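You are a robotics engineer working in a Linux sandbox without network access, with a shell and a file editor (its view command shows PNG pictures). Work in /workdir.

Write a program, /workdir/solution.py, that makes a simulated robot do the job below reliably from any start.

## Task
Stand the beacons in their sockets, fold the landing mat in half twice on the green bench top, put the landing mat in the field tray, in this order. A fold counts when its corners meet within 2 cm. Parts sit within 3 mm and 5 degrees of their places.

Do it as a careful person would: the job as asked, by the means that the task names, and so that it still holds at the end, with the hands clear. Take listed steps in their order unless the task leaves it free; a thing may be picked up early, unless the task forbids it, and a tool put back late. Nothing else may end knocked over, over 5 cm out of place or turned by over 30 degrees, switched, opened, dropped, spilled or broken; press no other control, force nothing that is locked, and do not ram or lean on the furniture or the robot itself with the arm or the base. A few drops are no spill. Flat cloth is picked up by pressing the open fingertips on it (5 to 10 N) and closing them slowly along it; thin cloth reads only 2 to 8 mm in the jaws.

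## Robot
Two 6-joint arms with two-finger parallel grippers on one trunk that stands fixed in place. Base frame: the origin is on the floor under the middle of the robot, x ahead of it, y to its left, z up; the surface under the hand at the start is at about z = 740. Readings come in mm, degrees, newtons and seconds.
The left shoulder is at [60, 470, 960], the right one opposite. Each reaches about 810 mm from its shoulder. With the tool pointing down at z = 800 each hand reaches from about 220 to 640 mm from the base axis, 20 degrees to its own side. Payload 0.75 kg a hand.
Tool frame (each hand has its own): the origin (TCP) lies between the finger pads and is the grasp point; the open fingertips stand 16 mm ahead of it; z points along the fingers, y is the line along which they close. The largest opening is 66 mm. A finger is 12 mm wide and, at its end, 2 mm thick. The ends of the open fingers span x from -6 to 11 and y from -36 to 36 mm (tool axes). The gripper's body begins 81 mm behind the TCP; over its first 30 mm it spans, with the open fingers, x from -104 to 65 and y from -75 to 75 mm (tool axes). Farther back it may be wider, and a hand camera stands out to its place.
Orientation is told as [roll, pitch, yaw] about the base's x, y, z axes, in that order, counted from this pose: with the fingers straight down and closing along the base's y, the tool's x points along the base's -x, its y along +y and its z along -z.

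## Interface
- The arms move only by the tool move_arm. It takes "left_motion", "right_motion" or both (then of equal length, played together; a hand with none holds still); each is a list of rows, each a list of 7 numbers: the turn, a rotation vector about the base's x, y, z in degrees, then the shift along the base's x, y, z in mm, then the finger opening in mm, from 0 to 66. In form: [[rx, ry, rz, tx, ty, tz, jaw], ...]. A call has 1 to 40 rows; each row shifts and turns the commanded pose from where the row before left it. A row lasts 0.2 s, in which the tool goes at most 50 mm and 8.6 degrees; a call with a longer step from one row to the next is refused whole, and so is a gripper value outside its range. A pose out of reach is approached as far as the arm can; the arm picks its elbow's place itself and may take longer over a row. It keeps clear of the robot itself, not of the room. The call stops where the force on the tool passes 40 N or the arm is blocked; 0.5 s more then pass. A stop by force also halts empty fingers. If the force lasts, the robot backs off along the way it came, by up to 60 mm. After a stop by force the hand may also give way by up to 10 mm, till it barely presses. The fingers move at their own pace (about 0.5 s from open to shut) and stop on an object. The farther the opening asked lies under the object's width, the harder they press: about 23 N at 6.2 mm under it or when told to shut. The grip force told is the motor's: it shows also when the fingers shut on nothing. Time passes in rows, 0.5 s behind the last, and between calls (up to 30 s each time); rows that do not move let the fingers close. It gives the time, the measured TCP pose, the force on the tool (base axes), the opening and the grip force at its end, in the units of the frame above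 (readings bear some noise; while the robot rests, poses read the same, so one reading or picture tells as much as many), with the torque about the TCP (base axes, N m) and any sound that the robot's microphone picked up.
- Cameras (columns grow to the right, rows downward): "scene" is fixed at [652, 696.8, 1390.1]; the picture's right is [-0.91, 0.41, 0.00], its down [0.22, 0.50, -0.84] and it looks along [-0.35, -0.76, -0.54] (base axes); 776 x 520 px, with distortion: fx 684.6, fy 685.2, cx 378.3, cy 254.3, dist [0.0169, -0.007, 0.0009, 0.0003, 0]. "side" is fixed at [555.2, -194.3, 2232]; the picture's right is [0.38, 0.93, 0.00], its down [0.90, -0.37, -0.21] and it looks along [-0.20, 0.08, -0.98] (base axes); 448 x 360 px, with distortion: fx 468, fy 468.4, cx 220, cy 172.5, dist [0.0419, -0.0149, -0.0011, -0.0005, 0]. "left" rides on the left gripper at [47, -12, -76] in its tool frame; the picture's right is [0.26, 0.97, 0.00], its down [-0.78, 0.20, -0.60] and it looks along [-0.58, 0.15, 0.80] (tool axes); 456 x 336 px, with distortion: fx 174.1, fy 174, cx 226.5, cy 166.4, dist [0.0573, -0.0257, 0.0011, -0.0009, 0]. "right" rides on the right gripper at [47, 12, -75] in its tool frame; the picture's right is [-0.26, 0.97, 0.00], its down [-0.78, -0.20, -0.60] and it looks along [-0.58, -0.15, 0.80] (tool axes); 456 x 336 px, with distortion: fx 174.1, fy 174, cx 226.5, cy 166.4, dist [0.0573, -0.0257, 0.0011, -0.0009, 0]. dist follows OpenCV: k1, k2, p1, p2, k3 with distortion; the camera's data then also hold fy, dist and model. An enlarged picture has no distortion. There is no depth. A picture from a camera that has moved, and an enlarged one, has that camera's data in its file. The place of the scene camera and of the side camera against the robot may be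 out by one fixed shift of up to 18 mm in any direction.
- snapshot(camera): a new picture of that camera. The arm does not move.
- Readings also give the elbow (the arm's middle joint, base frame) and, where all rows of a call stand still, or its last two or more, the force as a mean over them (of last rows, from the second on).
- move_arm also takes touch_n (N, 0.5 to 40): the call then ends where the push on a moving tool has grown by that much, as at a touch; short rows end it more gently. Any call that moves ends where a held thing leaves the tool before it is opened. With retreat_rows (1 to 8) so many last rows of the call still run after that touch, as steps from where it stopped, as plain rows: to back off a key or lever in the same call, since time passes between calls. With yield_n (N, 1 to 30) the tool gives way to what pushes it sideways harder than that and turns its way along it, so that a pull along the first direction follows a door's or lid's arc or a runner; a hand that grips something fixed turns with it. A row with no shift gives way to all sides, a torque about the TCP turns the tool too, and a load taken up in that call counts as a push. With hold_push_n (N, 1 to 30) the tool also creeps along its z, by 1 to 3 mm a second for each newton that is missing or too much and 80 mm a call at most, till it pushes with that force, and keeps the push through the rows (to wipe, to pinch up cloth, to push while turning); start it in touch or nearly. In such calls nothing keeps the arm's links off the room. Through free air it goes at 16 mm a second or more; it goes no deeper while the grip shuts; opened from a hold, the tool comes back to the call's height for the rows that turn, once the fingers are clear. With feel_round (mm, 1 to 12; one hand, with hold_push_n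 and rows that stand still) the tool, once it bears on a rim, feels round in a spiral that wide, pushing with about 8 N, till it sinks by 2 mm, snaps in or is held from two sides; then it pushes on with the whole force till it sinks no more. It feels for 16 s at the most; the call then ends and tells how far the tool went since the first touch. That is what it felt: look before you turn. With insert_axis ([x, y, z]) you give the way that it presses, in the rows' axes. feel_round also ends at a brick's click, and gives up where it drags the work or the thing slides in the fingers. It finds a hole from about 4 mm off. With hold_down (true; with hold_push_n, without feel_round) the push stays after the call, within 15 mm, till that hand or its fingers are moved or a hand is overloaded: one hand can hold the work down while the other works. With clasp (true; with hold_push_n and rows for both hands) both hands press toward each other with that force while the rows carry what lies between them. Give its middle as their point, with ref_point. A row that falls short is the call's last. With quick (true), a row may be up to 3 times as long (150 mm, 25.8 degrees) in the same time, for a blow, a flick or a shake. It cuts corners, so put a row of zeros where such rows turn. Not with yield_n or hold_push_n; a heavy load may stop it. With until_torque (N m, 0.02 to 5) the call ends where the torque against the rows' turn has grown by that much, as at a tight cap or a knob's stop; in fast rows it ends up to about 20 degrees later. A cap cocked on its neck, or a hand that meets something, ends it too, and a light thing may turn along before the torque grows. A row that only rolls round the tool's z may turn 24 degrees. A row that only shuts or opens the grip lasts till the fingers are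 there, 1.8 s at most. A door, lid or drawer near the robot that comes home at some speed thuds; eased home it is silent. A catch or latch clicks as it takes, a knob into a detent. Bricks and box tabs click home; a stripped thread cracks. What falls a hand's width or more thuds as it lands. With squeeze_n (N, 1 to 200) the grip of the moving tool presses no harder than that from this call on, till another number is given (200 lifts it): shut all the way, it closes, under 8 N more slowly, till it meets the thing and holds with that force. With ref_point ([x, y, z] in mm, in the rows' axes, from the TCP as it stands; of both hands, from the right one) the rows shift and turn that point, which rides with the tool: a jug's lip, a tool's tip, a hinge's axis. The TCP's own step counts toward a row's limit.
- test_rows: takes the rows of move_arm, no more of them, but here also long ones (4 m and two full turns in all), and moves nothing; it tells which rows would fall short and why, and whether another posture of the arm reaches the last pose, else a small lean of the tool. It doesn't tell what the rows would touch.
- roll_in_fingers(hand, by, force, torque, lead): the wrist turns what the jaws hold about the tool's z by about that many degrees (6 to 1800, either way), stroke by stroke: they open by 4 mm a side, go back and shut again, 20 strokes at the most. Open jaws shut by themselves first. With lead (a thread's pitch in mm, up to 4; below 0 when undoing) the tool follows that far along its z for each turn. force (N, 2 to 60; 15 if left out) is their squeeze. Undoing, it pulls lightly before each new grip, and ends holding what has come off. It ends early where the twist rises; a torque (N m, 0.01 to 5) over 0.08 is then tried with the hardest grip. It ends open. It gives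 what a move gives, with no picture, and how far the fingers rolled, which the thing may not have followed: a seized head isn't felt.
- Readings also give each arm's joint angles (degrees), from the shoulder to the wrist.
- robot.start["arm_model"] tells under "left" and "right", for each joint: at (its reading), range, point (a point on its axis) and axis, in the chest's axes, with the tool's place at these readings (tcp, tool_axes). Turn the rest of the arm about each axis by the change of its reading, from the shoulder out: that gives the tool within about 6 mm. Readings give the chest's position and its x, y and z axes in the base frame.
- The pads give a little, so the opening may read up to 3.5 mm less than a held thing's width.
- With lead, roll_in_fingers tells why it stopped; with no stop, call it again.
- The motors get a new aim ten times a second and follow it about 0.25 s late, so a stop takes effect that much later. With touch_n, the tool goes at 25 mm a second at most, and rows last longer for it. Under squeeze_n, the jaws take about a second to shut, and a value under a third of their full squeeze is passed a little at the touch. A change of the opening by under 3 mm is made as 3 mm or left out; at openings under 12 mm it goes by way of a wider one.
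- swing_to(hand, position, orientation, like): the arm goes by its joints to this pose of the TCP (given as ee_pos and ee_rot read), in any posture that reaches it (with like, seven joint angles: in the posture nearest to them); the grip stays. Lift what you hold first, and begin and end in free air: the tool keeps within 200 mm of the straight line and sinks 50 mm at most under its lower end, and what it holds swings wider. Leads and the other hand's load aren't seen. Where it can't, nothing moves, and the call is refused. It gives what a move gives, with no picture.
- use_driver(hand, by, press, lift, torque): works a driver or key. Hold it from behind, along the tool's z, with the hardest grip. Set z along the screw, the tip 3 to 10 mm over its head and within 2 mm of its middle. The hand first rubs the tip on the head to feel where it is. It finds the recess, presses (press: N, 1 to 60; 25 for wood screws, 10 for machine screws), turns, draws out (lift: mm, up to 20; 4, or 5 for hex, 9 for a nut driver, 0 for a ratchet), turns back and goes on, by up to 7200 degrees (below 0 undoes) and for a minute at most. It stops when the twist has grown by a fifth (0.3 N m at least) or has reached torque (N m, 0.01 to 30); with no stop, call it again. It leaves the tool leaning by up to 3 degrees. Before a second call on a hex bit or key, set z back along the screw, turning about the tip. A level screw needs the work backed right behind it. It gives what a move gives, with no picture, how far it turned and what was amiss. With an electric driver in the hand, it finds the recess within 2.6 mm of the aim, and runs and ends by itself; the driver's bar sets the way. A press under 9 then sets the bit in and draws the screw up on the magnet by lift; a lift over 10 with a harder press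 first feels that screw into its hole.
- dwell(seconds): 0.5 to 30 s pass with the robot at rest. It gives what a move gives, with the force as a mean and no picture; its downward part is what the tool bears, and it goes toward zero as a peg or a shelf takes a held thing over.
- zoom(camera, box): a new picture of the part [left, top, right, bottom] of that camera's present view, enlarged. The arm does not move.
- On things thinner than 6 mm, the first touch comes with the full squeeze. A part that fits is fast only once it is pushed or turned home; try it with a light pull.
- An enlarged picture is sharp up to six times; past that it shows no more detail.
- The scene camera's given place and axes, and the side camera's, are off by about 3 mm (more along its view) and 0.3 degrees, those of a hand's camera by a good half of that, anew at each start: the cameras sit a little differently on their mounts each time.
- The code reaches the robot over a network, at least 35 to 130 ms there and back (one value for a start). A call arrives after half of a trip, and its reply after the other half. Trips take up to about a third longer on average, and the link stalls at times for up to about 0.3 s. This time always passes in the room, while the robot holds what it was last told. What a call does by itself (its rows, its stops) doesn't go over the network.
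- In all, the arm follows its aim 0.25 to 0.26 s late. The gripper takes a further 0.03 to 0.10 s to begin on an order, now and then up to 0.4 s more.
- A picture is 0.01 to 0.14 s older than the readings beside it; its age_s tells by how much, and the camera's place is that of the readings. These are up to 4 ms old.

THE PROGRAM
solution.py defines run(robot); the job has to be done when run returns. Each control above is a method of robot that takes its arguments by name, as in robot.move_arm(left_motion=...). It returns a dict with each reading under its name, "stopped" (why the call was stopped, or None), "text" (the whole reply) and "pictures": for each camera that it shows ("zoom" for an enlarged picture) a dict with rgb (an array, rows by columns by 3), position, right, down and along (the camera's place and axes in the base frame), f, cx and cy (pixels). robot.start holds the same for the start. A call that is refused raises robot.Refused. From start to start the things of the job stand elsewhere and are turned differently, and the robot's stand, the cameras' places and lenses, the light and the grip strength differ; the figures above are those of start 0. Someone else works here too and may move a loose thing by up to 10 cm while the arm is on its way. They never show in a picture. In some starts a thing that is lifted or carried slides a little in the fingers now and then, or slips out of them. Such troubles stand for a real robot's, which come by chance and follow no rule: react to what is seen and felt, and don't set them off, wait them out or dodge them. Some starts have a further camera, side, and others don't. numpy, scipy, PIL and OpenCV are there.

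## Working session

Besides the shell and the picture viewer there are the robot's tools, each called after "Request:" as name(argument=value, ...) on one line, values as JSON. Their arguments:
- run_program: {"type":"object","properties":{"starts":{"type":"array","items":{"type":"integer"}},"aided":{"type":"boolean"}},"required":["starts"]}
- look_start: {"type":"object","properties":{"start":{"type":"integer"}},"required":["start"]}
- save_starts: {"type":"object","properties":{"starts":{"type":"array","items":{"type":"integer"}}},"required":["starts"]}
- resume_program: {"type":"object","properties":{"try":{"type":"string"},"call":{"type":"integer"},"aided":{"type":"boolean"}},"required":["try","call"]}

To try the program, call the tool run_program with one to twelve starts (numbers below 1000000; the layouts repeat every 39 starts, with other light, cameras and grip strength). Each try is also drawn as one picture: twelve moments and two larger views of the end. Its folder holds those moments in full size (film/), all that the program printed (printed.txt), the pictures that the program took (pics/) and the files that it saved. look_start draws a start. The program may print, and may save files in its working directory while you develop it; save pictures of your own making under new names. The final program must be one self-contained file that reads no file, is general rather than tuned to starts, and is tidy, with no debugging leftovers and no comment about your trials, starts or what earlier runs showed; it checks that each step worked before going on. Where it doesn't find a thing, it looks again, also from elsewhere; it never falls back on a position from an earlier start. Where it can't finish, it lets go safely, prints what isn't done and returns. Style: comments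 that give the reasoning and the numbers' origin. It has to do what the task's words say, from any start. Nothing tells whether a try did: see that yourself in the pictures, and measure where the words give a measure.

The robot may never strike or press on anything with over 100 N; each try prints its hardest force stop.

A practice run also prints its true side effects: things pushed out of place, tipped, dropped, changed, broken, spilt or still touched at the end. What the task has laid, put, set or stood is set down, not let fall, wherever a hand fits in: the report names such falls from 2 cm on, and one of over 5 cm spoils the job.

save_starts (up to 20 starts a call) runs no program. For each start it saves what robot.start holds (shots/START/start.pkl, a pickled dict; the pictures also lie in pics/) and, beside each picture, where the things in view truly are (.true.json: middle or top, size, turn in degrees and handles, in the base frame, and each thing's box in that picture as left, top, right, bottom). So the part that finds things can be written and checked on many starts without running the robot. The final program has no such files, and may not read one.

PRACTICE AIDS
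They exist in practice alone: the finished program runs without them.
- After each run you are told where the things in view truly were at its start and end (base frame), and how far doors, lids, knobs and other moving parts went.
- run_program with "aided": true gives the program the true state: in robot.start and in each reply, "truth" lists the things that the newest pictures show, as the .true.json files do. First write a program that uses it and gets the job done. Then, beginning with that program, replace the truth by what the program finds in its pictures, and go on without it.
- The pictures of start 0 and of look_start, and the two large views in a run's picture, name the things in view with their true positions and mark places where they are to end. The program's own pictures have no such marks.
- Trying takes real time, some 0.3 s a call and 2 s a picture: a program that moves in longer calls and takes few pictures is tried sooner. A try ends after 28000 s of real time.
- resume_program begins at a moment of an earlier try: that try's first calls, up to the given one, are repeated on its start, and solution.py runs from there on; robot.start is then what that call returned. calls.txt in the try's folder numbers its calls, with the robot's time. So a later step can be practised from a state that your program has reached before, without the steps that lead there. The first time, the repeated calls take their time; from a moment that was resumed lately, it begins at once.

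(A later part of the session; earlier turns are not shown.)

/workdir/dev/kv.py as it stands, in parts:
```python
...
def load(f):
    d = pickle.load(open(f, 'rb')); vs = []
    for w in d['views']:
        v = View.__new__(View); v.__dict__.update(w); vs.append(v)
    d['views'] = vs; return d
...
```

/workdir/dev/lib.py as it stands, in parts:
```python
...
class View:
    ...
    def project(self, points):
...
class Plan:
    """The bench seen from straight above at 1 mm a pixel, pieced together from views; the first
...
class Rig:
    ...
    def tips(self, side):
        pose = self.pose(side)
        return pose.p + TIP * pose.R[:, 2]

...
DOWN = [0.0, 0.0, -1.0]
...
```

```bash
cd /workdir && cat dev/e21.py | sed -n 1,80p; for d in runs/028_start* runs/029_start*; do echo "== $d"; grep -E '^(  DOWN|  SHUT|S[0-9]=|G[0-9]=|Q[0-9]=|T[0-9]=|F2=|IN=|SQ)' $d/log.txt | sed 's/, /,/g' | cut -c1-170; done | head -150
```

```text
STARTS = [1, 17, 3, 6, 7, 20, 11, 14, 16, 19, 24, 33]
def run(robot):
    try: job(robot)
    except Trouble as t: say('GAVE UP', t); print('GAVE UP', t)
def job(robot):
    n = STARTS.index(which(robot)); DEV['quiet'] = True
    DEV['lay'] = 'AB'[n % 2]; fore = n // 2 % 2
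    DEV['wipe'], DEV['beyond'] = (-36, dict(left=-12, right=-6)) if fore else (36, dict(left=-1, right=10))
    DEV['shift'] = 3; DEV['midjaws'] = (60.0, 52.0, 60.0)[n // 4]; DEV['far'] = (38, 38, 30)[n // 4]; DEV['sjaws'] = 32.0
    say('VAR', DEV['lay'], 'fore' if fore else 'back', DEV['midjaws'], DEV['far'])
    rig = Rig(robot); room = Room(rig); room.survey(); set_frame(room, room.look_at_mat())
    Beacons(rig, room).run(); say('BEACONS done', rig.readings['clock'])
    f = Folding(rig, room)
    f.fold_once()
    strip = f.look((200, -300), (600, 200)); t = own(); dev_state(rig, 'F1', (270, -250), (490, 130))
    say('FOLD1 err', rnd(t[0] - t[3]), rnd(t[1] - t[2]), 'open', opened())
    f.fold_again(strip)
    def look(tag, low=(200, -260), high=(560, 160)):
        packet = f.look(low, high); c = own()[:, :2].mean(0); dev_state(rig, tag, c - 75, c + 75); report(tag + '='); return packet
    packet = look('F2')
    if spread(own()) > 80: raise Trouble('fold 2')
    b = way(90 if DEV['lay'] == 'A' else 0); a = -left_of(b)
    for k in range(4):
        t = own()[:, :2]
        if spread(own()) <= 16: break
        G = (np.min(t @ a) + 4) * a + (np.min(t @ b) + 4) * b; i = int(np.argmax(norm(t - G)))
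        u = unit(G - t[i]); say('S', i, rnd(t[i]), rnd(u, 2), rnd(norm(G - t[i])))
        f.squeeze(t[i] - 3 * unit(a + b), u, norm(G - t[i]) + 3); packet = look('S%d' % k)
    f.stow(packet, b); c = room.tray.middle; look('IN', c - 140, c + 140)
== runs/028_start1
  DOWN [[1,316,10],[3,-33,0],[9,-30,0],[4,319,0]] tips [417,-221,0] spread 352
  SHUT 1.8 [[16,287,11],[-1,-5,0],[6,-4,0],[14,294,0]] tips [417,-220,0] spread 299
F2= [[37,9,3],[43,16,5],[-107,-38,19],[26,12,0]] at [411,0] spread 160 flat 159 open 0.17
== runs/028_start11
  DOWN [[14,314,0],[8,-29,2],[13,-35,0],[-1,311,0]] tips [429,-204,0] spread 349
  SHUT 1.9 [[24,285,1],[1,-10,7],[8,-2,0],[6,283,0]] tips [431,-203,0] spread 296
F2= [[5,-17,2],[-1,17,5],[5,29,0],[-8,-29,0]] at [434,48] spread 60 flat 60 open 0.17
  DOWN [[7,-23,0],[3,11,1],[8,24,0],[-6,-35,0]] tips [433,52,0] spread 61
  SHUT 11 [[11,-3,0],[-2,-3,1],[5,8,0],[-2,-16,0]] tips [433,49,0] spread 25
S0= [[5,2,2],[-3,2,7],[5,11,1],[-6,-14,0]] at [431,55] spread 27 flat 27 open 0.15
  DOWN [[10,13,0],[1,14,1],[10,22,0],[-2,-1,0]] tips [429,40,0] spread 26
  SHUT 11 [[7,0,0],[-3,1,1],[3,4,0],[-1,2,0]] tips [429,38,0] spread 10
S1= [[3,-4,4],[-2,0,9],[4,7,1],[-6,-3,0]] at [431,49] spread 14 flat 14 open 0.13
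IN= [[-1,-24,7],[1,35,22],[9,16,18],[-10,-28,4]] at [505,-459] spread 66 flat 64 open 0.17
== runs/028_start14
  DOWN [[20,308,14],[-4,-35,1],[17,-40,0],[27,307,0]] tips [385,-220,0] spread 348
  SHUT 2.2 [[34,276,14],[-6,-2,0],[16,1,0],[38,273,0]] tips [386,-216,0] spread 282
F2= [[2,-27,13],[-15,25,4],[13,32,0],[0,-30,0]] at [413,18] spread 62 flat 62 open 0.16
  DOWN [[-5,-33,6],[-18,17,3],[6,24,0],[-10,-34,0]] tips [422,21,0] spread 60
  SHUT 12 [[-8,-34,10],[-23,3,4],[4,8,0],[-11,-36,0]] tips [424,23,0] spread 47
S0= [[3,-21,10],[-15,20,3],[12,24,0],[-1,-24,0]] at [413,11] spread 50 flat 50 open 0.16
  DOWN [[-2,-21,0],[-21,22,3],[7,26,0],[-8,-22,0]] tips [419,8,0] spread 50
  SHUT 13 [[2,-5,0],[-20,17,8],[0,7,0],[-4,-6,0]] tips [419,5,0] spread 32
S1= [[6,-8,5],[-16,17,6],[8,5,0],[2,-13,0]] at [414,13] spread 36 flat 35 open 0.16
IN= [[12,-17,5],[-28,41,19],[13,6,17],[4,-30,4]] at [473,-473] spread 78 flat 77 open 0.18
== runs/028_start16
  DOWN [[-3,320,13],[10,-14,27],[20,-28,0],[-8,324,0]] tips [410,-221,0] spread 353
  SHUT 2.1 [[18,284,11],[9,-3,28],[13,0,0],[9,288,0]] tips [411,-215,1] spread 292
F2= [[8,-34,11],[-5,20,21],[-3,39,0],[0,-25,0]] at [419,23] spread 75 flat 74 open 0.17
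  DOWN [[8,-45,11],[-4,7,6],[-2,35,0],[0,-36,0]] tips [419,33,0] spread 82
  SHUT 12 [[7,-47,11],[-3,-6,0],[-1,28,0],[-2,-38,0]] tips [420,32,0] spread 76
S0= [[6,-32,11],[-3,14,1],[-1,42,0],[-3,-23,0]] at [421,18] spread 75 flat 74 open 0.17
  DOWN [[5,-47,11],[-1,0,5],[0,27,0],[-4,-37,0]] tips [422,31,0] spread 74
  SHUT 12 [[2,-53,11],[2,-6,9],[2,10,0],[-6,-43,0]] tips [423,33,0] spread 64
S1= [[2,-31,11],[2,18,9],[1,35,0],[-5,-23,0]] at [422,12] spread 67 flat 66 open 0.17
IN= [[5,2,4],[13,17,19],[7,11,5],[-24,-29,4]] at [475,-404] spread 61 flat 59 open 0.13
== runs/028_start17
  DOWN [[6,308,7],[13,-43,1],[13,-43,0],[15,313,0]] tips [402,-199,0] spread 356
  SHUT 3.3 [[19,278,11],[10,-35,5],[10,-17,0],[25,281,0]] tips [403,-196,0] spread 316
F2= [[44,10,13],[21,10,6],[-83,-35,19],[18,14,0]] at [410,32] spread 135 flat 135 open 0.17
== runs/028_start19
  DOWN [[37,321,7],[10,-25,2],[11,-31,0],[23,320,0]] tips [406,-220,0] spread 353
  SHUT 1.8 [[43,290,7],[1,-7,6],[9,-7,0],[28,290,0]] tips [407,-218,0] spread 301
F2= [[53,-12,4],[33,31,7],[-116,-11,15],[31,-9,0]] at [407,50] spread 169 flat 169 open 0.19
== runs/028_start20
  DOWN [[17,316,5],[-4,-20,13],[6,-29,0],[17,317,0]] tips [397,-213,0] spread 346
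  SHUT 1.9 [[34,277,4],[-3,-3,22],[5,-2,2],[31,278,0]] tips [398,-209,0] spread 283
F2= [[2,-22,5],[-5,18,14],[2,35,1],[0,-30,0]] at [415,61] spread 65 flat 65 open 0.18
  DOWN [[1,-33,5],[-5,14,12],[2,30,1],[-3,-39,0]] tips [419,67,0] spread 69
  SHUT 13 [[-1,-21,4],[-6,-1,12],[2,15,1],[-2,-29,0]] tips [419,67,0] spread 44
S0= [[2,-13,4],[-7,8,11],[2,27,1],[2,-21,0]] at [415,60] spread 48 flat 48 open 0.16
  DOWN [[0,-12,2],[-7,11,12],[1,27,1],[0,-21,0]] tips [419,59,0] spread 48
  SHUT 11 [[3,-2,3],[-2,1,13],[2,6,0],[-1,-7,0]] tips [419,59,0] spread 15
S1= [[5,-6,2],[-5,6,11],[1,11,1],[-1,-11,0]] at [416,64] spread 22 flat 22 open 0.14
IN= [[-45,21,6],[-4,35,16],[24,20,9],[26,-75,4]] at [453,-438] spread 119 flat 119 open 0.15
== runs/028_start24
  DOWN [[31,313,5],[7,-41,8],[3,-41,0],[18,315,0]] tips [397,-208,0] spread 356
  SHUT 2.1 [[39,280,4],[4,-16,1],[0,-6,0],[25,281,0]] tips [399,-204,0] spread 298
F2= [[9,-35,6],[-2,27,2],[0,39,10],[-8,-31,0]] at [422,60] spread 76 flat 76 open 0.17
  DOWN [[6,-45,5],[-2,17,0],[-1,33,3],[-12,-43,0]] tips [426,71,0] spread 78
  SHUT 11 [[5,-49,5],[0,1,0],[1,16,3],[-13,-46,0]] tips [428,73,1] spread 65
S0= [[8,-29,5],[0,22,2],[1,36,3],[-10,-29,0]] at [424,58] spread 67 flat 67 open 0.17
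  DOWN [[10,-39,5],[6,13,0],[5,29,1],[-8,-39,0]] tips [424,67,0] spread 69
  SHUT 11 [[8,-41,6],[3,-1,0],[2,14,1],[-11,-41,0]] tips [426,70,0] spread 57
S1= [[9,-24,5],[1,19,1],[0,33,2],[-9,-27,0]] at [424,55] spread 61 flat 61 open 0.17
IN= [[2,-13,7],[6,13,6],[1,24,6],[-9,-25,4]] at [491,-456] spread 50 flat 50 open 0.14
== runs/028_start3
  DOWN [[18,316,10],[0,-26,8],[-5,-26,0],[11,325,1]] tips [432,-223,0] spread 351
  SHUT 1.8 [[28,282,9],[-4,3,7],[-8,3,2],[21,285,0]] tips [434,-216,0] spread 284
F2= [[8,-15,1],[-4,14,14],[-3,15,6],[0,-15,0]] at [451,42] spread 34 flat 32 open 0.17
  DOWN [[2,-3,1],[0,6,13],[-4,28,1],[-4,-4,0]] tips [456,30,0] spread 32
  SHUT 11 [[1,-1,1],[2,2,9],[1,12,1],[-6,-3,0]] tips [457,29,0] spread 17
S0= [[0,-1,1],[2,-5,13],[4,10,1],[-5,-5,0]] at [449,39] spread 19 flat 18 open 0.15
  DOWN [[12,9,2],[11,6,9],[15,21,1],[6,6,0]] tips [441,26,0] spread 18
  SHUT 24 [[14,1,0],[7,-2,5],[9,9,1],[5,6,0]] tips [440,23,0] spread 12
S1= [[4,-5,1],[-1,-6,6],[1,10,1],[-5,0,0]] at [448,37] spread 17 flat 16 open 0.15
IN= [[7,-14,6],[8,37,18],[-2,23,10],[-14,-46,4]] at [498,-464] spread 86 flat 85 open 0.17
== runs/028_start33
  DOWN [[18,320,9],[3,-26,12],[5,-28,0],[9,324,0]] tips [414,-226,0] spread 352
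  SHUT 1.9 [[30,281,9],[-4,-2,16],[0,-1,1],[21,283,0]] tips [416,-220,1] spread 287
F2= [[12,-33,9],[-6,30,31],[-4,41,19],[-1,-37,0]] at [435,53] spread 80 flat 78 open 0.18
== runs/028_start6
  DOWN [[7,313,10],[5,-33,1],[11,-28,0],[20,318,2]] tips [362,-222,0] spread 352
  SHUT 2.2 [[16,285,11],[4,-5,1],[9,-3,0],[27,288,1]] tips [363,-220,0] spread 294
F2= [[7,23,2],[9,9,5],[-36,-53,12],[21,21,0]] at [372,24] spread 94 flat 94 open 0.15
== runs/028_start7
  DOWN [[16,312,6],[9,-39,4],[9,-42,0],[23,302,0]] tips [396,-210,0] spread 354
  SHUT 1.9 [[31,279,6],[8,-16,1],[5,-6,0],[35,268,0]] tips [397,-207,0] spread 296
F2= [[36,33,0],[32,9,1],[-95,-61,25],[28,18,0]] at [402,13] spread 163 flat 161 open 0.16
== runs/029_start1
F2= [[45,-2,14],[25,-12,3],[1,-5,12],[-72,20,0]] at [360,6] spread 120 flat 119 open 0.2
== runs/029_start11
F2= [[17,-6,3],[5,-22,0],[-21,25,0],[-1,3,0]] at [416,14] spread 55 flat 55 open 0.2
  DOWN left [0.09,-1.0] 59 [[37,0,6],[23,-14,0],[-2,32,0],[17,11,4]] tips [399,5,0] spread 52
  SHUT 12 [[30,25,10],[22,8,0],[7,36,10],[13,14,15]] tips [397,1,0] spread 33
S0= [[15,2,6],[6,-15,0],[-15,15,2],[-6,-2,11]] at [405,35] spread 38 flat 38 open 0.19
  DOWN left [-0.88,-0.47] 46 [[23,12,0],[16,-7,0],[-4,26,0],[1,9,3]] tips [399,21,0] spread 39
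  SHUT 13 [[5,2,0],[11,-10,0],[9,25,0],[0,9,1]] tips [395,19,0] spread 35
S1= [[1,1,0],[6,-17,0],[-2,16,0],[-5,1,2]] at [400,37] spread 34 flat 34 open 0.18
  DOWN left [0.03,-1.0] 46 [[7,7,3],[12,-8,0],[7,20,0],[-1,8,3]] tips [396,26,0] spread 28
  SHUT 13 [[6,1,2],[10,4,0],[8,7,0],[-2,1,3]] tips [395,23,0] spread 13
S2= [[-1,-1,3],[5,-2,0],[3,2,0],[-8,0,3]] at [396,38] spread 13 flat 13 open 0.16
IN= [[-1,-14,14],[6,9,4],[-2,9,4],[-3,-4,6]] at [423,-394] spread 26 flat 24 open 0.16
== runs/029_start14
F2= [[-14,-14,11],[-19,-38,16],[19,-1,0],[14,52,3]] at [427,-66] spread 97 flat 96 open 0.22
== runs/029_start16
F2= [[35,15,0],[-9,-26,0],[1,21,0],[-27,-9,1]] at [369,-6] spread 67 flat 67 open 0.18
  DOWN left [-0.84,-0.54] 62 [[35,17,0],[-17,-21,0],[-6,24,1],[-38,2,1]] tips [378,-12,0] spread 75
  SHUT 12 [[9,14,2],[2,-9,0],[4,21,0],[-14,20,1]] tips [373,-16,0] spread 33
S0= [[17,10,0],[0,-23,0],[2,9,0],[-19,5,1]] at [371,8] spread 36 flat 36 open 0.17
  DOWN left [-0.75,-0.66] 58 [[23,24,0],[5,-6,0],[8,24,2],[-13,19,1]] tips [367,-8,0] spread 36
  SHUT 11 [[5,16,1],[9,-4,0],[-5,18,9],[-7,22,2]] tips [364,-11,0] spread 31
S1= [[19,14,0],[3,-23,0],[-9,4,10],[-14,4,1]] at [371,15] spread 40 flat 40 open 0.16
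  DOWN left [-0.66,-0.75] 59 [[23,25,0],[5,-10,0],[-4,16,10],[-12,15,3]] tips [370,3,0] spread 39
  SHUT 10 [[3,14,0],[10,-7,0],[-6,14,16],[-8,17,10]] tips [366,-1,0] spread 32
S2= [[14,16,0],[6,-23,0],[-9,2,17],[-10,5,12]] at [367,26] spread 40 flat 40 open 0.15
  DOWN left [-0.5,-0.87] 55 [[19,23,0],[7,-8,0],[-7,16,16],[-9,18,10]] tips [367,12,0] spread 33
  SHUT 11 [[7,27,2],[11,-3,0],[-9,8,19],[-13,12,13]] tips [365,7,0] spread 31
S3= [[8,12,0],[9,-16,0],[-7,2,18],[-10,3,12]] at [364,31] spread 29 flat 27 open 0.13
IN= [[16,12,4],[15,-2,4],[-13,0,13],[-18,-11,10]] at [399,-400] spread 41 flat 40 open 0.12
== runs/029_start17
F2= [[-6,-15,11],[-5,15,6],[13,-8,5],[-1,9,13]] at [420,-86] spread 30 flat 30 open 0.18
  DOWN right [0.15,0.99] 46 [[-3,-23,9],[-2,3,1],[17,-20,0],[1,1,5]] tips [417,-75,0] spread 30
  SHUT 17 [[-9,-20,3],[-6,-8,1],[12,-14,0],[-3,-8,15]] tips [419,-70,1] spread 22
S0= [[-6,-12,8],[-5,11,1],[14,-11,0],[-3,12,10]] at [417,-92] spread 30 flat 28 open 0.18
  DOWN right [-0.66,0.75] 46 [[-2,-21,5],[-2,3,0],[18,-23,0],[2,2,1]] tips [415,-83,0] spread 33
  SHUT 18 [[6,-32,4],[4,-5,0],[9,-9,0],[9,-6,1]] tips [412,-79,0] spread 27
S1= [[-3,-17,3],[-2,8,1],[3,1,4],[1,9,8]] at [414,-101] spread 26 flat 25 open 0.18
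  DOWN right [0.19,0.98] 46 [[-3,-23,0],[-3,-2,1],[3,-8,7],[1,0,7]] tips [417,-90,0] spread 24
  SHUT 20 [[-1,-8,0],[-5,-7,1],[2,-6,8],[-2,-8,10]] tips [418,-86,0] spread 10
S2= [[0,-14,1],[-2,6,2],[1,5,9],[1,4,10]] at [413,-105] spread 20 flat 19 open 0.17
  DOWN right [0.13,0.99] 46 [[0,-27,0],[-4,-9,2],[0,-8,9],[0,-8,10]] tips [416,-91,0] spread 21
  SHUT 26 [[1,-17,0],[-6,-9,2],[1,-14,9],[-1,-14,13]] tips [416,-89,0] spread 13
S3= [[1,-15,0],[-2,9,1],[2,2,9],[0,3,11]] at [412,-114] spread 24 flat 24 open 0.17
IN= [[21,-33,8],[-19,14,6],[2,12,9],[-3,8,9]] at [468,-429] spread 62 flat 62 open 0.11
== runs/029_start19
F2= [[-5,-8,7],[-1,19,5],[11,-12,0],[-4,1,1]] at [403,-106] spread 33 flat 32 open 0.18
  DOWN right [-0.42,0.91] 46 [[-7,-22,10],[-1,6,0],[13,-20,0],[-4,-16,1]] tips [403,-94,0] spread 30
  SHUT 13 [[-2,-26,21],[4,-5,0],[5,-3,1],[-9,-9,1]] tips [401,-89,0] spread 32
S0= [[-5,-18,8],[6,8,1],[7,8,1],[-8,3,1]] at [397,-112] spread 30 flat 29 open 0.18
  DOWN right [0.04,1.0] 46 [[4,-22,9],[12,2,0],[15,1,0],[-2,-2,2]] tips [391,-105,0] spread 27
  SHUT 20 [[-8,2,17],[11,-7,0],[14,-9,0],[-3,-6,3]] tips [391,-101,0] spread 30
S1= [[-5,-13,14],[7,6,1],[7,3,3],[-8,5,4]] at [392,-122] spread 25 flat 22 open 0.17
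  DOWN right [0.07,1.0] 46 [[3,-23,0],[10,-8,0],[10,-11,1],[-4,-6,2]] tips [389,-108,0] spread 19
  SHUT 28 [[2,-15,0],[10,-13,0],[10,-15,7],[-3,-12,2]] tips [389,-105,0] spread 14
S2= [[-4,-15,2],[6,6,3],[7,2,5],[-9,8,5]] at [387,-132] spread 24 flat 24 open 0.17
  DOWN right [-0.05,1.0] 46 [[3,-23,12],[16,-2,0],[16,-5,3],[1,3,2]] tips [378,-124,0] spread 28
  SHUT 24 [[-3,-5,18],[17,-11,1],[17,-16,1],[1,-8,2]] tips [379,-119,0] spread 28
S3= [[-8,-16,13],[8,6,3],[8,1,5],[-8,10,5]] at [384,-142] spread 28 flat 26 open 0.17
```

```bash
cd /workdir && cat > /tmp/f2.py <<'EOF'
import sys,re,ast,glob,numpy as np
for d in sorted(glob.glob('runs/%s_start*'%sys.argv[1])):
    L=open(d+'/log.txt').read().splitlines()
    print('==',d[5:],[l for l in L if l.startswith('VAR')][0][4:])
    i=[k for k,l in enumerate(L) if l.startswith('F2 holds')]
    if not i: continue
    for l in L[i[0]:]:
        m=re.match(r'\s*(DOWN|SHUT [\d.]+|EASED|DRAWN|BEFORE|WIPED|F2) (\[\[.*?\]\]) tips (\[.*?\]+) ',l)
        if not m: continue
        t=np.array(ast.literal_eval(m.group(2))); tips=np.array(ast.literal_eval(m.group(3)))
        f=lambda v:str(v.tolist()).replace(' ','').ljust(14)
        if tips.ndim==1:
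            t[:,2]-=tips[2]; print('  ',m.group(1).ljust(9),'c1',f(t[1]),'c2',f(t[2]),'tips',f(tips))
        elif m.group(1)=='F2': print('   F2        c1',f(t[1]-last),'c2',f(t[2]-last),'c0',f(t[0]-last),'c3',f(t[3]-last))
        elif m.group(1)!='WIPED':
            last=tips[1]; print('  ',m.group(1).ljust(9),'c1',f(t[1]-last),'c2',f(t[2]-last),'c0',f(t[0]-last),'c3',f(t[3]-last),'tips',f(tips[1]),f(tips[0]))
EOF
cp /tmp/f2.py dev/f2.py; python3 dev/f2.py 030
```

```text
== 030_start1 inset 13.0 low 9 jaws2 66.0 second (11, 14, 40) over 58
== 030_start11 inset 9.0 low 9 jaws2 66.0 second (11, 14, 40) over 44
   DOWN      c1 [11,-24,15]    c2 [16,-30,0]     tips [455,-75,0]   
   SHUT 2.1  c1 [14,0,14]      c2 [11,0,0]       tips [455,-71,1]   
   EASED     c1 [15,0,13]      c2 [12,1,-1]      tips [454,-72,21]  
   DRAWN     c1 [15,-2,13]     c2 [12,-2,-1]     c0 [-41,226,-124] c3 [-42,231,-129] tips [466,-159,129] [335,-194,127]
   BEFORE    c1 [13,-4,11]     c2 [9,1,-2]       c0 [17,12,-6]     c3 [19,13,-7]     tips [406,52,7]     [282,23,50]   
   F2        c1 [8,26,2]       c2 [7,13,8]       c0 [19,12,-6]     c3 [21,13,-7]    
== 030_start14 inset 9.0 low 4 jaws2 66.0 second (6, 22, 54) over 44
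   DOWN      c1 [9,-19,8]      c2 [-6,-35,0]     tips [431,-89,0]   
   SHUT 1.9  c1 [-3,-1,24]     c2 [-6,-11,0]     tips [432,-83,0]   
   EASED     c1 [-3,-1,23]     c2 [-11,-25,-19]  tips [432,-84,19]  
   DRAWN     c1 [-4,-1,23]     c2 [-16,-52,-31]  c0 [-48,243,-129] c3 [-54,243,-129] tips [438,-158,129] [303,-184,122]
   BEFORE    c1 [-3,-11,21]    c2 [-26,-27,-2]   c0 [11,30,-4]     c3 [2,27,-4]      tips [384,57,4]     [254,43,27]   
   F2        c1 [-6,27,12]     c2 [-18,-22,-2]   c0 [13,29,-4]     c3 [1,25,-4]     
== 030_start16 inset 9.0 low 9 jaws2 66.0 second (9, 3, 0) over 58
   DOWN      c1 [15,-22,15]    c2 [-4,-33,0]     tips [405,-70,0]   
   SHUT 1.8  c1 [11,-5,20]     c2 [-11,-55,4]    tips [404,-66,0]   
   EASED     c1 [11,-4,20]     c2 [-16,-59,3]    tips [404,-68,19]  
   DRAWN     c1 [11,-6,20]     c2 [-14,-59,5]    c0 [-31,226,-123] c3 [-39,242,-127] tips [414,-159,127] [285,-184,114]
   BEFORE    c1 [8,-12,14]     c2 [-43,-92,20]   c0 [29,-12,-5]    c3 [19,3,-9]      tips [362,66,9]     [240,54,19]   
   F2        c1 [10,30,-4]     c2 [-34,-95,16]   c0 [25,-14,-5]    c3 [17,-3,-9]    
== 030_start17 inset 13.0 low 4 jaws2 66.0 second (6, 22, 54) over 58
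   DOWN      c1 [18,-15,14]    c2 [9,-30,0]      tips [415,-77,0]   
   SHUT 2.2  c1 [13,-2,19]     c2 [3,-2,1]       tips [415,-73,0]   
   EASED     c1 [14,-2,18]     c2 [4,-3,0]       tips [414,-73,20]  
   DRAWN     c1 [13,-3,18]     c2 [3,-3,-1]      c0 [-16,229,-127] c3 [-16,229,-129] tips [426,-159,129] [296,-179,113]
   BEFORE    c1 [18,-5,21]     c2 [6,-2,3]       c0 [18,27,-2]     c3 [15,24,-4]     tips [401,35,4]     [277,28,4]    
   F2        c1 [26,79,-3]     c2 [9,59,11]      c0 [19,63,-2]     c3 [17,56,-4]    
== 030_start19 inset 9.0 low 4 jaws2 56.0 second (11, 14, 40) over 58
   DOWN      c1 [14,-18,3]     c2 [7,-25,0]      tips [435,-85,0]   
   SHUT 2.1  c1 [15,-3,14]     c2 [6,-1,0]       tips [436,-78,1]   
   EASED     c1 [16,-2,16]     c2 [7,-1,2]       tips [436,-80,18]  
   DRAWN     c1 [16,-6,13]     c2 [8,-3,0]       c0 [-23,226,-125] c3 [-15,232,-127] tips [444,-159,127] [320,-181,134]
   BEFORE    c1 [17,-9,14]     c2 [9,-2,3]       c0 [7,8,1]        c3 [17,11,0]      tips [413,56,0]     [295,52,8]    
   F2        c1 [24,62,4]      c2 [23,34,8]      c0 [11,18,1]      c3 [19,13,0]     
== 030_start20 inset 13.0 low 4 jaws2 56.0 second (9, 3, 0) over 58
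   DOWN      c1 [1,-24,11]     c2 [17,-25,0]     tips [435,-83,0]   
   SHUT 1.9  c1 [1,-2,6]       c2 [14,-2,6]      tips [435,-79,0]   
   EASED     c1 [1,-2,5]       c2 [14,-1,5]      tips [435,-81,19]  
   DRAWN     c1 [1,-2,5]       c2 [14,-2,5]      c0 [-18,243,-119] c3 [-12,249,-129] tips [445,-156,129] [314,-180,110]
   BEFORE    c1 [-2,0,0]       c2 [11,1,0]       c0 [13,3,-6]      c3 [17,3,-8]      tips [421,81,8]     [294,71,8]    
   F2        c1 [-8,10,8]      c2 [11,11,3]      c0 [12,-2,-7]     c3 [17,-2,-8]    
== 030_start24 inset 9.0 low 9 jaws2 56.0 second (6, 22, 54) over 44
   DOWN      c1 [-4,-21,12]    c2 [15,-27,0]     tips [410,-88,0]   
   SHUT 2.1  c1 [4,-3,26]      c2 [12,-2,0]      tips [410,-83,0]   
   EASED     c1 [4,-3,26]      c2 [12,-2,0]      tips [408,-85,17]  
   DRAWN     c1 [4,-5,25]      c2 [13,-3,0]      c0 [-19,256,-127] c3 [-7,260,-129]  tips [414,-160,129] [281,-181,114]
   BEFORE    c1 [3,-19,22]     c2 [12,-3,0]      c0 [4,30,-2]      c3 [17,27,-2]     tips [393,69,2]     [265,57,21]   
   F2        c1 [7,-31,18]     c2 [19,-12,3]     c0 [3,28,-2]      c3 [17,25,-2]    
== 030_start3 inset 13.0 low 9 jaws2 66.0 second (9, 3, 0) over 44
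   DOWN      c1 [13,-18,8]     c2 [6,-30,1]      tips [459,-73,0]   
   SHUT 2.2  c1 [11,-1,23]     c2 [3,2,2]        tips [457,-67,0]   
   EASED     c1 [11,-1,23]     c2 [3,2,1]        tips [459,-67,21]  
   DRAWN     c1 [11,-1,23]     c2 [3,2,2]        c0 [-26,242,-126] c3 [-28,241,-128] tips [467,-158,128] [342,-185,112]
   BEFORE    c1 [17,-14,23]    c2 [8,-1,6]       c0 [13,1,-9]      c3 [15,-1,-9]     tips [426,78,9]     [302,64,7]    
   F2        c1 [-1,42,0]      c2 [0,17,6]       c0 [15,1,-8]      c3 [15,-1,-9]    
== 030_start33 inset 9.0 low 4 jaws2 56.0 second (9, 3, 0) over 44
   DOWN      c1 [15,-12,9]     c2 [-6,-16,0]     tips [400,-79,0]   
   SHUT 1.9  c1 [4,-1,15]      c2 [-8,-2,0]      tips [400,-75,0]   
   EASED     c1 [4,-2,14]      c2 [-7,-3,0]      tips [400,-77,19]  
   DRAWN     c1 [4,-2,14]      c2 [-7,-3,0]      c0 [-50,252,-128] c3 [-44,265,-130] tips [407,-157,130] [271,-167,113]
   BEFORE    c1 [3,-6,13]      c2 [-9,-2,-2]     c0 [14,-8,-3]     c3 [18,2,-8]      tips [356,93,8]     [225,94,27]   
   F2        c1 [-13,52,-8]    c2 [-10,1,-2]     c0 [13,-7,-3]     c3 [18,2,-8]     
== 030_start6 inset 13.0 low 4 jaws2 56.0 second (11, 14, 40) over 44
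   DOWN      c1 [9,-21,9]      c2 [17,-18,0]     tips [431,-83,0]   
   SHUT 1.6  c1 [-6,-4,9]      c2 [13,-2,3]      tips [432,-78,1]   
   EASED     c1 [-5,-4,10]     c2 [13,-2,4]      tips [432,-81,17]  
   DRAWN     c1 [-5,-5,9]      c2 [14,-3,3]      c0 [-74,231,-125] c3 [-66,238,-127] tips [446,-156,127] [313,-185,117]
   BEFORE    c1 [-6,-6,9]      c2 [13,-3,4]      c0 [-48,39,-7]    c3 [-41,41,-13]   tips [423,33,13]    [291,19,10]   
   F2        c1 [-8,31,-9]     c2 [6,24,-4]      c0 [-48,51,-13]   c3 [-37,48,-13]  
== 030_start7 inset 13.0 low 9 jaws2 56.0 second (6, 22, 54) over 58
   DOWN      c1 [20,-9,4]      c2 [20,-26,0]     tips [440,-80,0]   
   SHUT 2.0  c1 [6,-2,10]      c2 [17,-2,6]      tips [439,-75,1]   
   EASED     c1 [6,-2,11]      c2 [17,-2,6]      tips [441,-75,21]  
   DRAWN     c1 [6,-3,12]      c2 [17,-3,7]      c0 [-27,220,-126] c3 [-22,228,-127] tips [447,-157,127] [324,-183,143]
   BEFORE    c1 [7,-5,10]      c2 [18,-4,4]      c0 [15,18,-6]     c3 [19,21,-7]     tips [409,42,7]     [286,35,12]   
   F2        c1 [3,19,-4]      c2 [16,19,1]      c0 [15,16,-6]     c3 [19,19,-7]    
```

```bash
cd /workdir && cat dev/kv.py; ls runs/030_start3/ | head -80; python3 dev/kv.py 3 620 1 runs/030_start{3,11,14,16,24,17}/k*_F1.pkl
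```

```text
#!/usr/bin/env python3
"""kv.py ncols width view_index pkl... -> view/a.png (view_index may be a comma list; pN = plan of view N)"""
import sys, pickle, cv2, numpy as np, os
exec(open('/workdir/dev/lib.py').read())
def load(f):
    d = pickle.load(open(f, 'rb')); vs = []
    for w in d['views']:
        v = View.__new__(View); v.__dict__.update(w); vs.append(v)
    d['views'] = vs; return d
if __name__ == '__main__':
    nc, w, idx = int(sys.argv[1]), int(sys.argv[2]), sys.argv[3].split(','); ims = []
    for f in sys.argv[4:]:
        d = load(f)
        for i in idx:
            if i[0] == 'p':
                v = d['views'][int(i[1:])]; o = d['own'][:, :2]; c = (o.min(0) + o.max(0)) / 2; h = np.array([max(130, np.ptp(o[:, 0]) / 2 + 50), max(130, np.ptp(o[:, 1]) / 2 + 40)])
                if 'fold1' in f: c[0] += 70
                if 'fold2' in f or 'gath' in f or 'end' in f: c += [60, -60]
                P = Plan([v], c - h, c + h); im = np.clip(P.rgb, 0, 255).astype(np.uint8)
                for k, p in enumerate(o): cv2.circle(im, tuple(int(x) for x in p - P.low), 2, [(0, 0, 255), (0, 255, 255), (255, 0, 255), (255, 255, 0)][k], -1)
                im = np.ascontiguousarray(im.transpose(1, 0, 2)[::-1, ::-1])
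            else: im = d['views'][int(i)].rgb
            im = cv2.resize(im[..., ::-1], (w, int(im.shape[0] * w / im.shape[1])), interpolation=cv2.INTER_AREA if w < im.shape[1] else cv2.INTER_CUBIC)
            cv2.putText(im, f.split('/')[-2].split('start')[-1] + ' ' + os.path.basename(f)[:-4], (3, 14), 0, 0.45, (0, 255, 255), 1); ims.append(im)
    H = max(i.shape[0] for i in ims); ims = [np.pad(i, ((0, H - i.shape[0]), (0, 0), (0, 0))) for i in ims]
    while len(ims) % nc: ims.append(np.zeros_like(ims[0]))
    cv2.imwrite('/workdir/view/a.png', np.vstack([np.hstack(ims[r:r + nc]) for r in range(0, len(ims), nc)]))
calls.txt
d001_fit_scene.png
d002_mat.png
d003_fit_right.png
d004_fit_right.png
d005_fit_right.png
d006_fit_right.png
d007_fit_right.png
d008_fit_right.png
d009_fit_right.png
d010_fit_right.png
d011_fit_right.png
d012_fit_right.png
d013_fit_right.png
d014_fit_right.png
d015_fit_right.png
d016_fit_right.png
d017_fit_right.png
d018_fit_right.png
d019_fit_right.png
d020_fit_right.png
d021_fit_right.png
d022_fit_right.png
d023_fit_right.png
d024_fit_right.png
d025_fit_right.png
d026_fit_right.png
d027_mat.png
d028_fit_left.png
d029_corner.png
d030_fit_right.png
d031_corner.png
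d032_fit_left.png
d033_edge.png
d034_fit_right.png
d035_edge.png
d036_corner.png
d037_corner.png
d038_corner.png
d039_corner.png
d040_corner.png
d041_corner.png
d042_mat.png
d043_fit_left.png
d044_edge.png
d045_fit_right.png
d046_corner.png
d047_fit_left.png
d048_edge.png
d049_fit_right.png
d050_edge.png
d051_corner.png
d052_corner.png
d053_corner.png
d054_mat.png
d055_fit_right.png
d056_edge.png
d057_fit_right.png
d058_edge.png
d059_mat.png
film
film.png
k01_LAID.pkl
k02_BEFORE.pkl
k03_WIPED.pkl
k04_F1.pkl
k05_DRAWN.pkl
k06_BEFORE.pkl
k07_F2.pkl
k08_SPINE.pkl
k09_IN.pkl
log.txt
pics
printed.txt
solution.py
```

View /workdir/view/a.png

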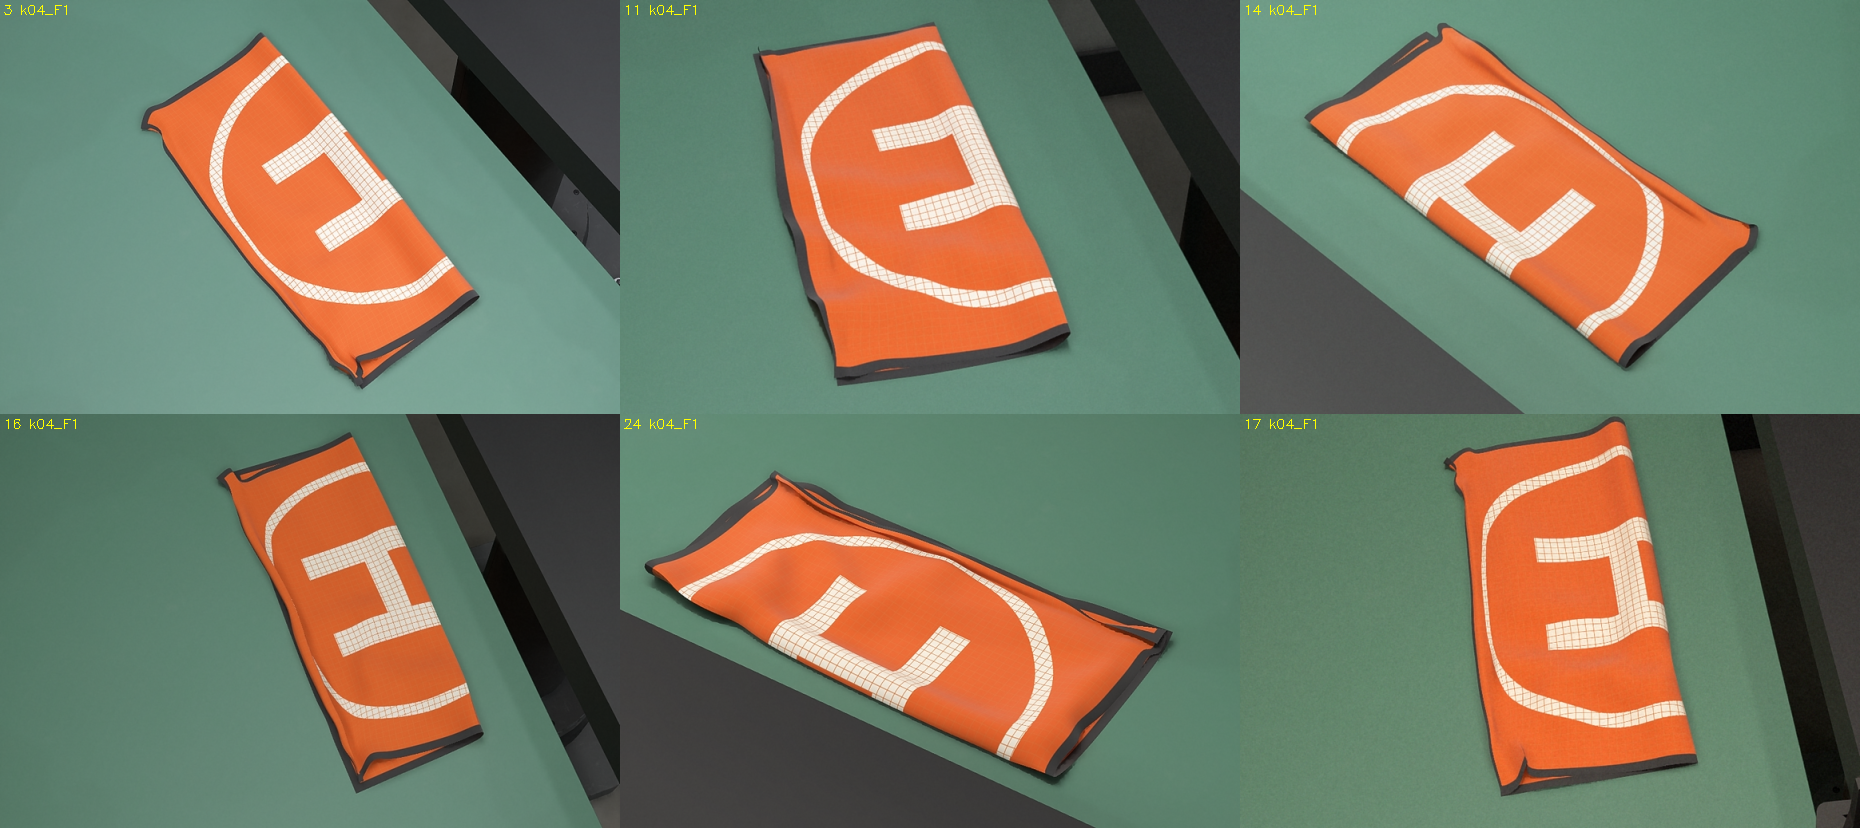

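```bash
cd /workdir && python3 - <<'EOF'
import sys; sys.argv=['x']
exec(open('dev/kv.py').read().split("if __name__")[0])
ims=[]
for s in (3,11,14,16,24,17):
    d=load(glob.glob('runs/030_start%d/k*_F1.pkl'%s)[0]) if 'glob' in dir() else None
    if d is None:
        import glob; d=load(glob.glob('runs/030_start%d/k*_F1.pkl'%s)[0])
    v=d['views'][1]
    for k in (0,1):
        c=d['own'][k]+[-25,0,740]; uv=v.project(c[None])[0].astype(int)
        im=np.pad(v.rgb,((100,100),(100,100),(0,0)))[uv[1]+100-75:uv[1]+100+75,uv[0]+100-75:uv[0]+100+75]
        im=cv2.resize(im[...,::-1],(450,450),interpolation=cv2.INTER_CUBIC); cv2.putText(im,'%d c%d'%(s,k),(3,14),0,0.5,(0,255,255),1); ims.append(im)
cv2.imwrite('view/a.png',np.vstack([np.hstack(ims[r:r+4]) for r in range(0,12,4)]))
EOF
```

```text
(no output)
```

View /workdir/view/a.png

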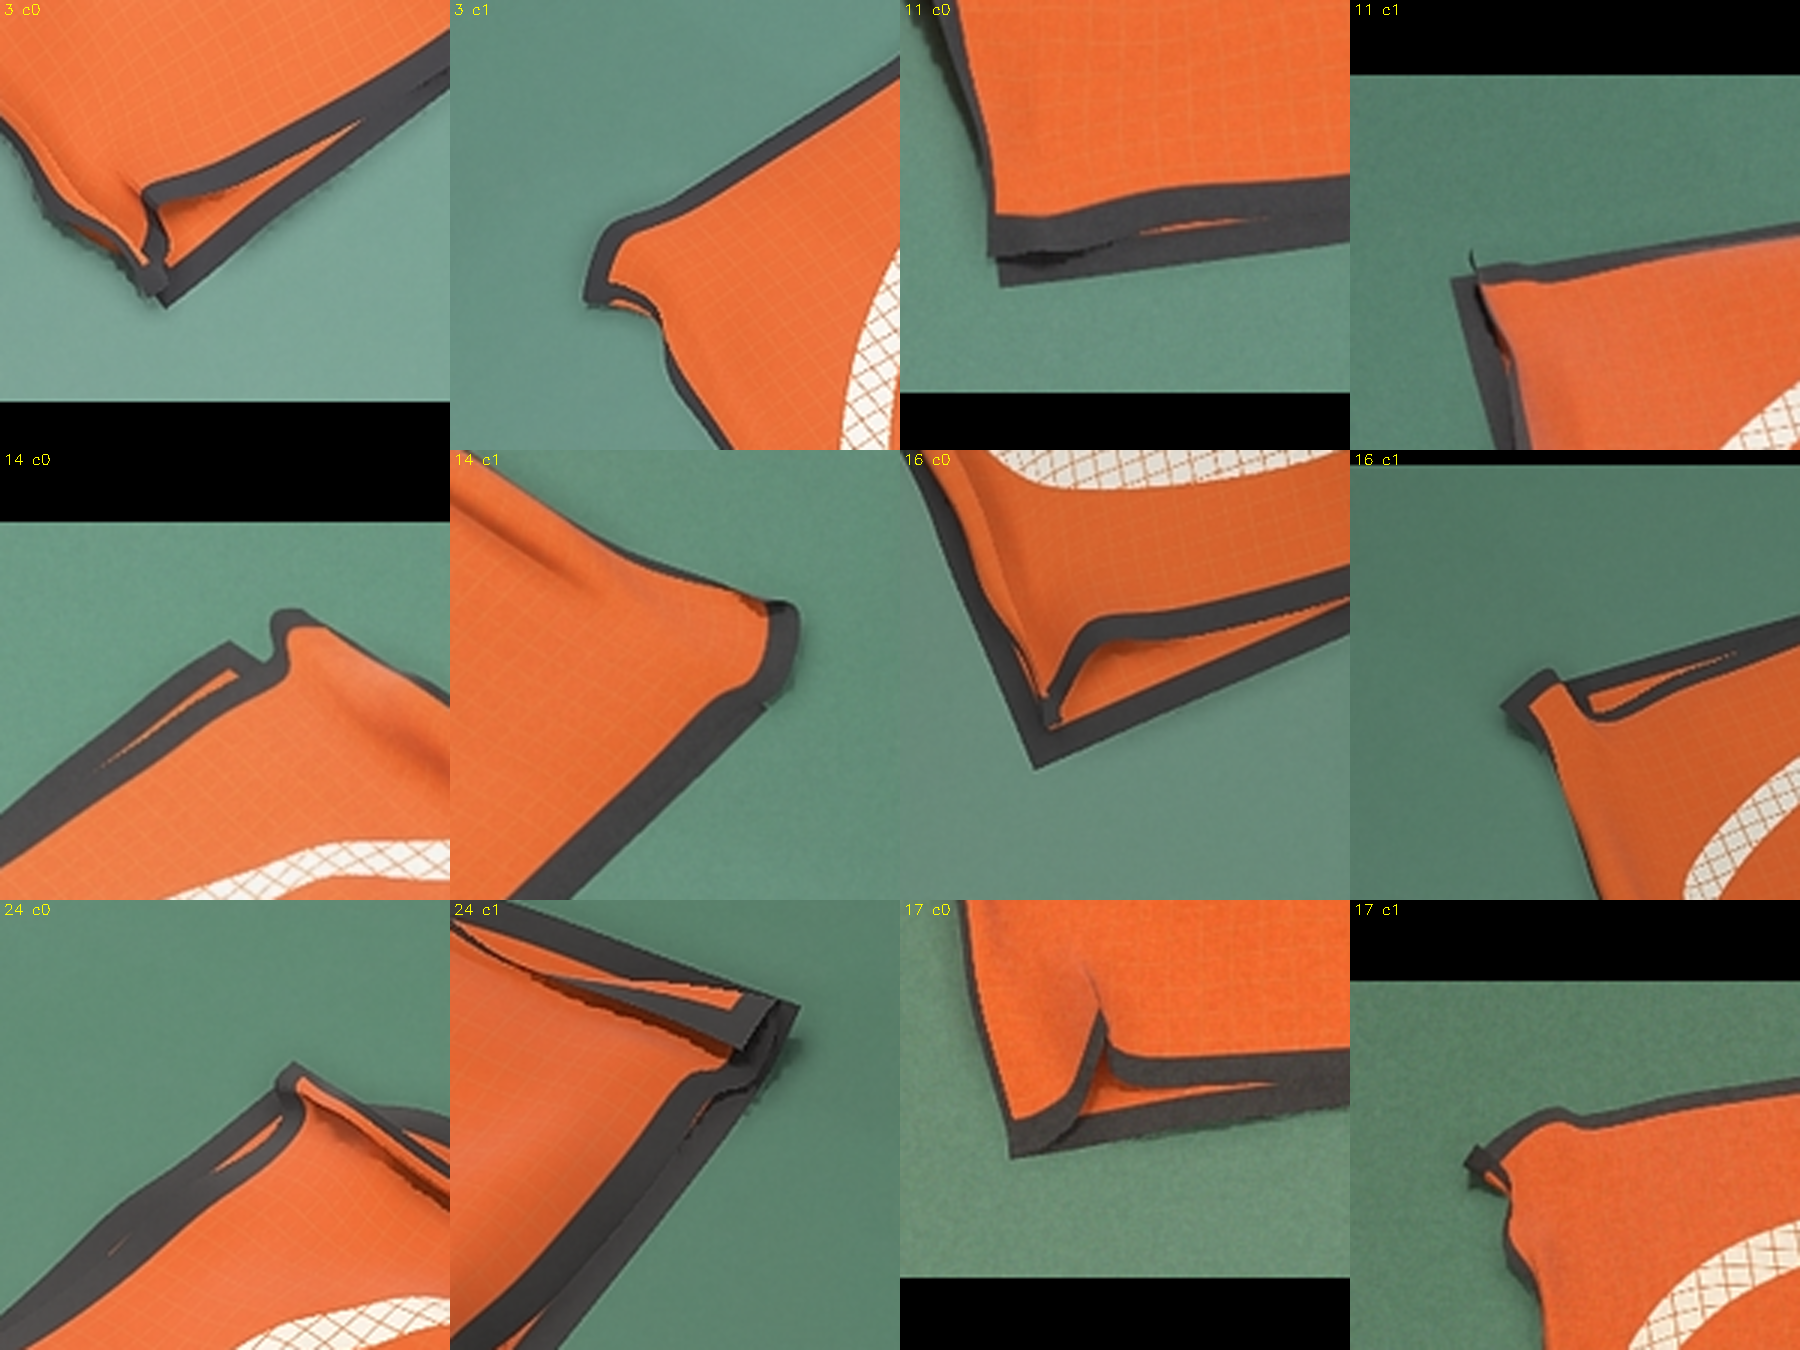

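```bash
cd /workdir && python3 - <<'EOF'
import sys,glob; sys.argv=['x']
exec(open('dev/kv.py').read().split("if __name__")[0])
ims=[]
for s in (3,11,14,16,24,17):
    d=load(glob.glob('runs/030_start%d/k*_F1.pkl'%s)[0])
    v=d['views'][0]
    for k in (0,1):
        c=d['own'][k][:2]+[-25,0]
        P=Plan([v],c-55,c+55); im=np.ascontiguousarray(np.clip(P.rgb,0,255).astype(np.uint8).transpose(1,0,2)[::-1,::-1])
        im=cv2.resize(im[...,::-1],(330,330),interpolation=cv2.INTER_CUBIC); cv2.putText(im,'%d c%d'%(s,k),(3,14),0,0.5,(0,255,255),1); ims.append(im)
cv2.imwrite('view/a.png',np.vstack([np.hstack(ims[r:r+4]) for r in range(0,12,4)]))
EOF
```

```text
(no output)
```

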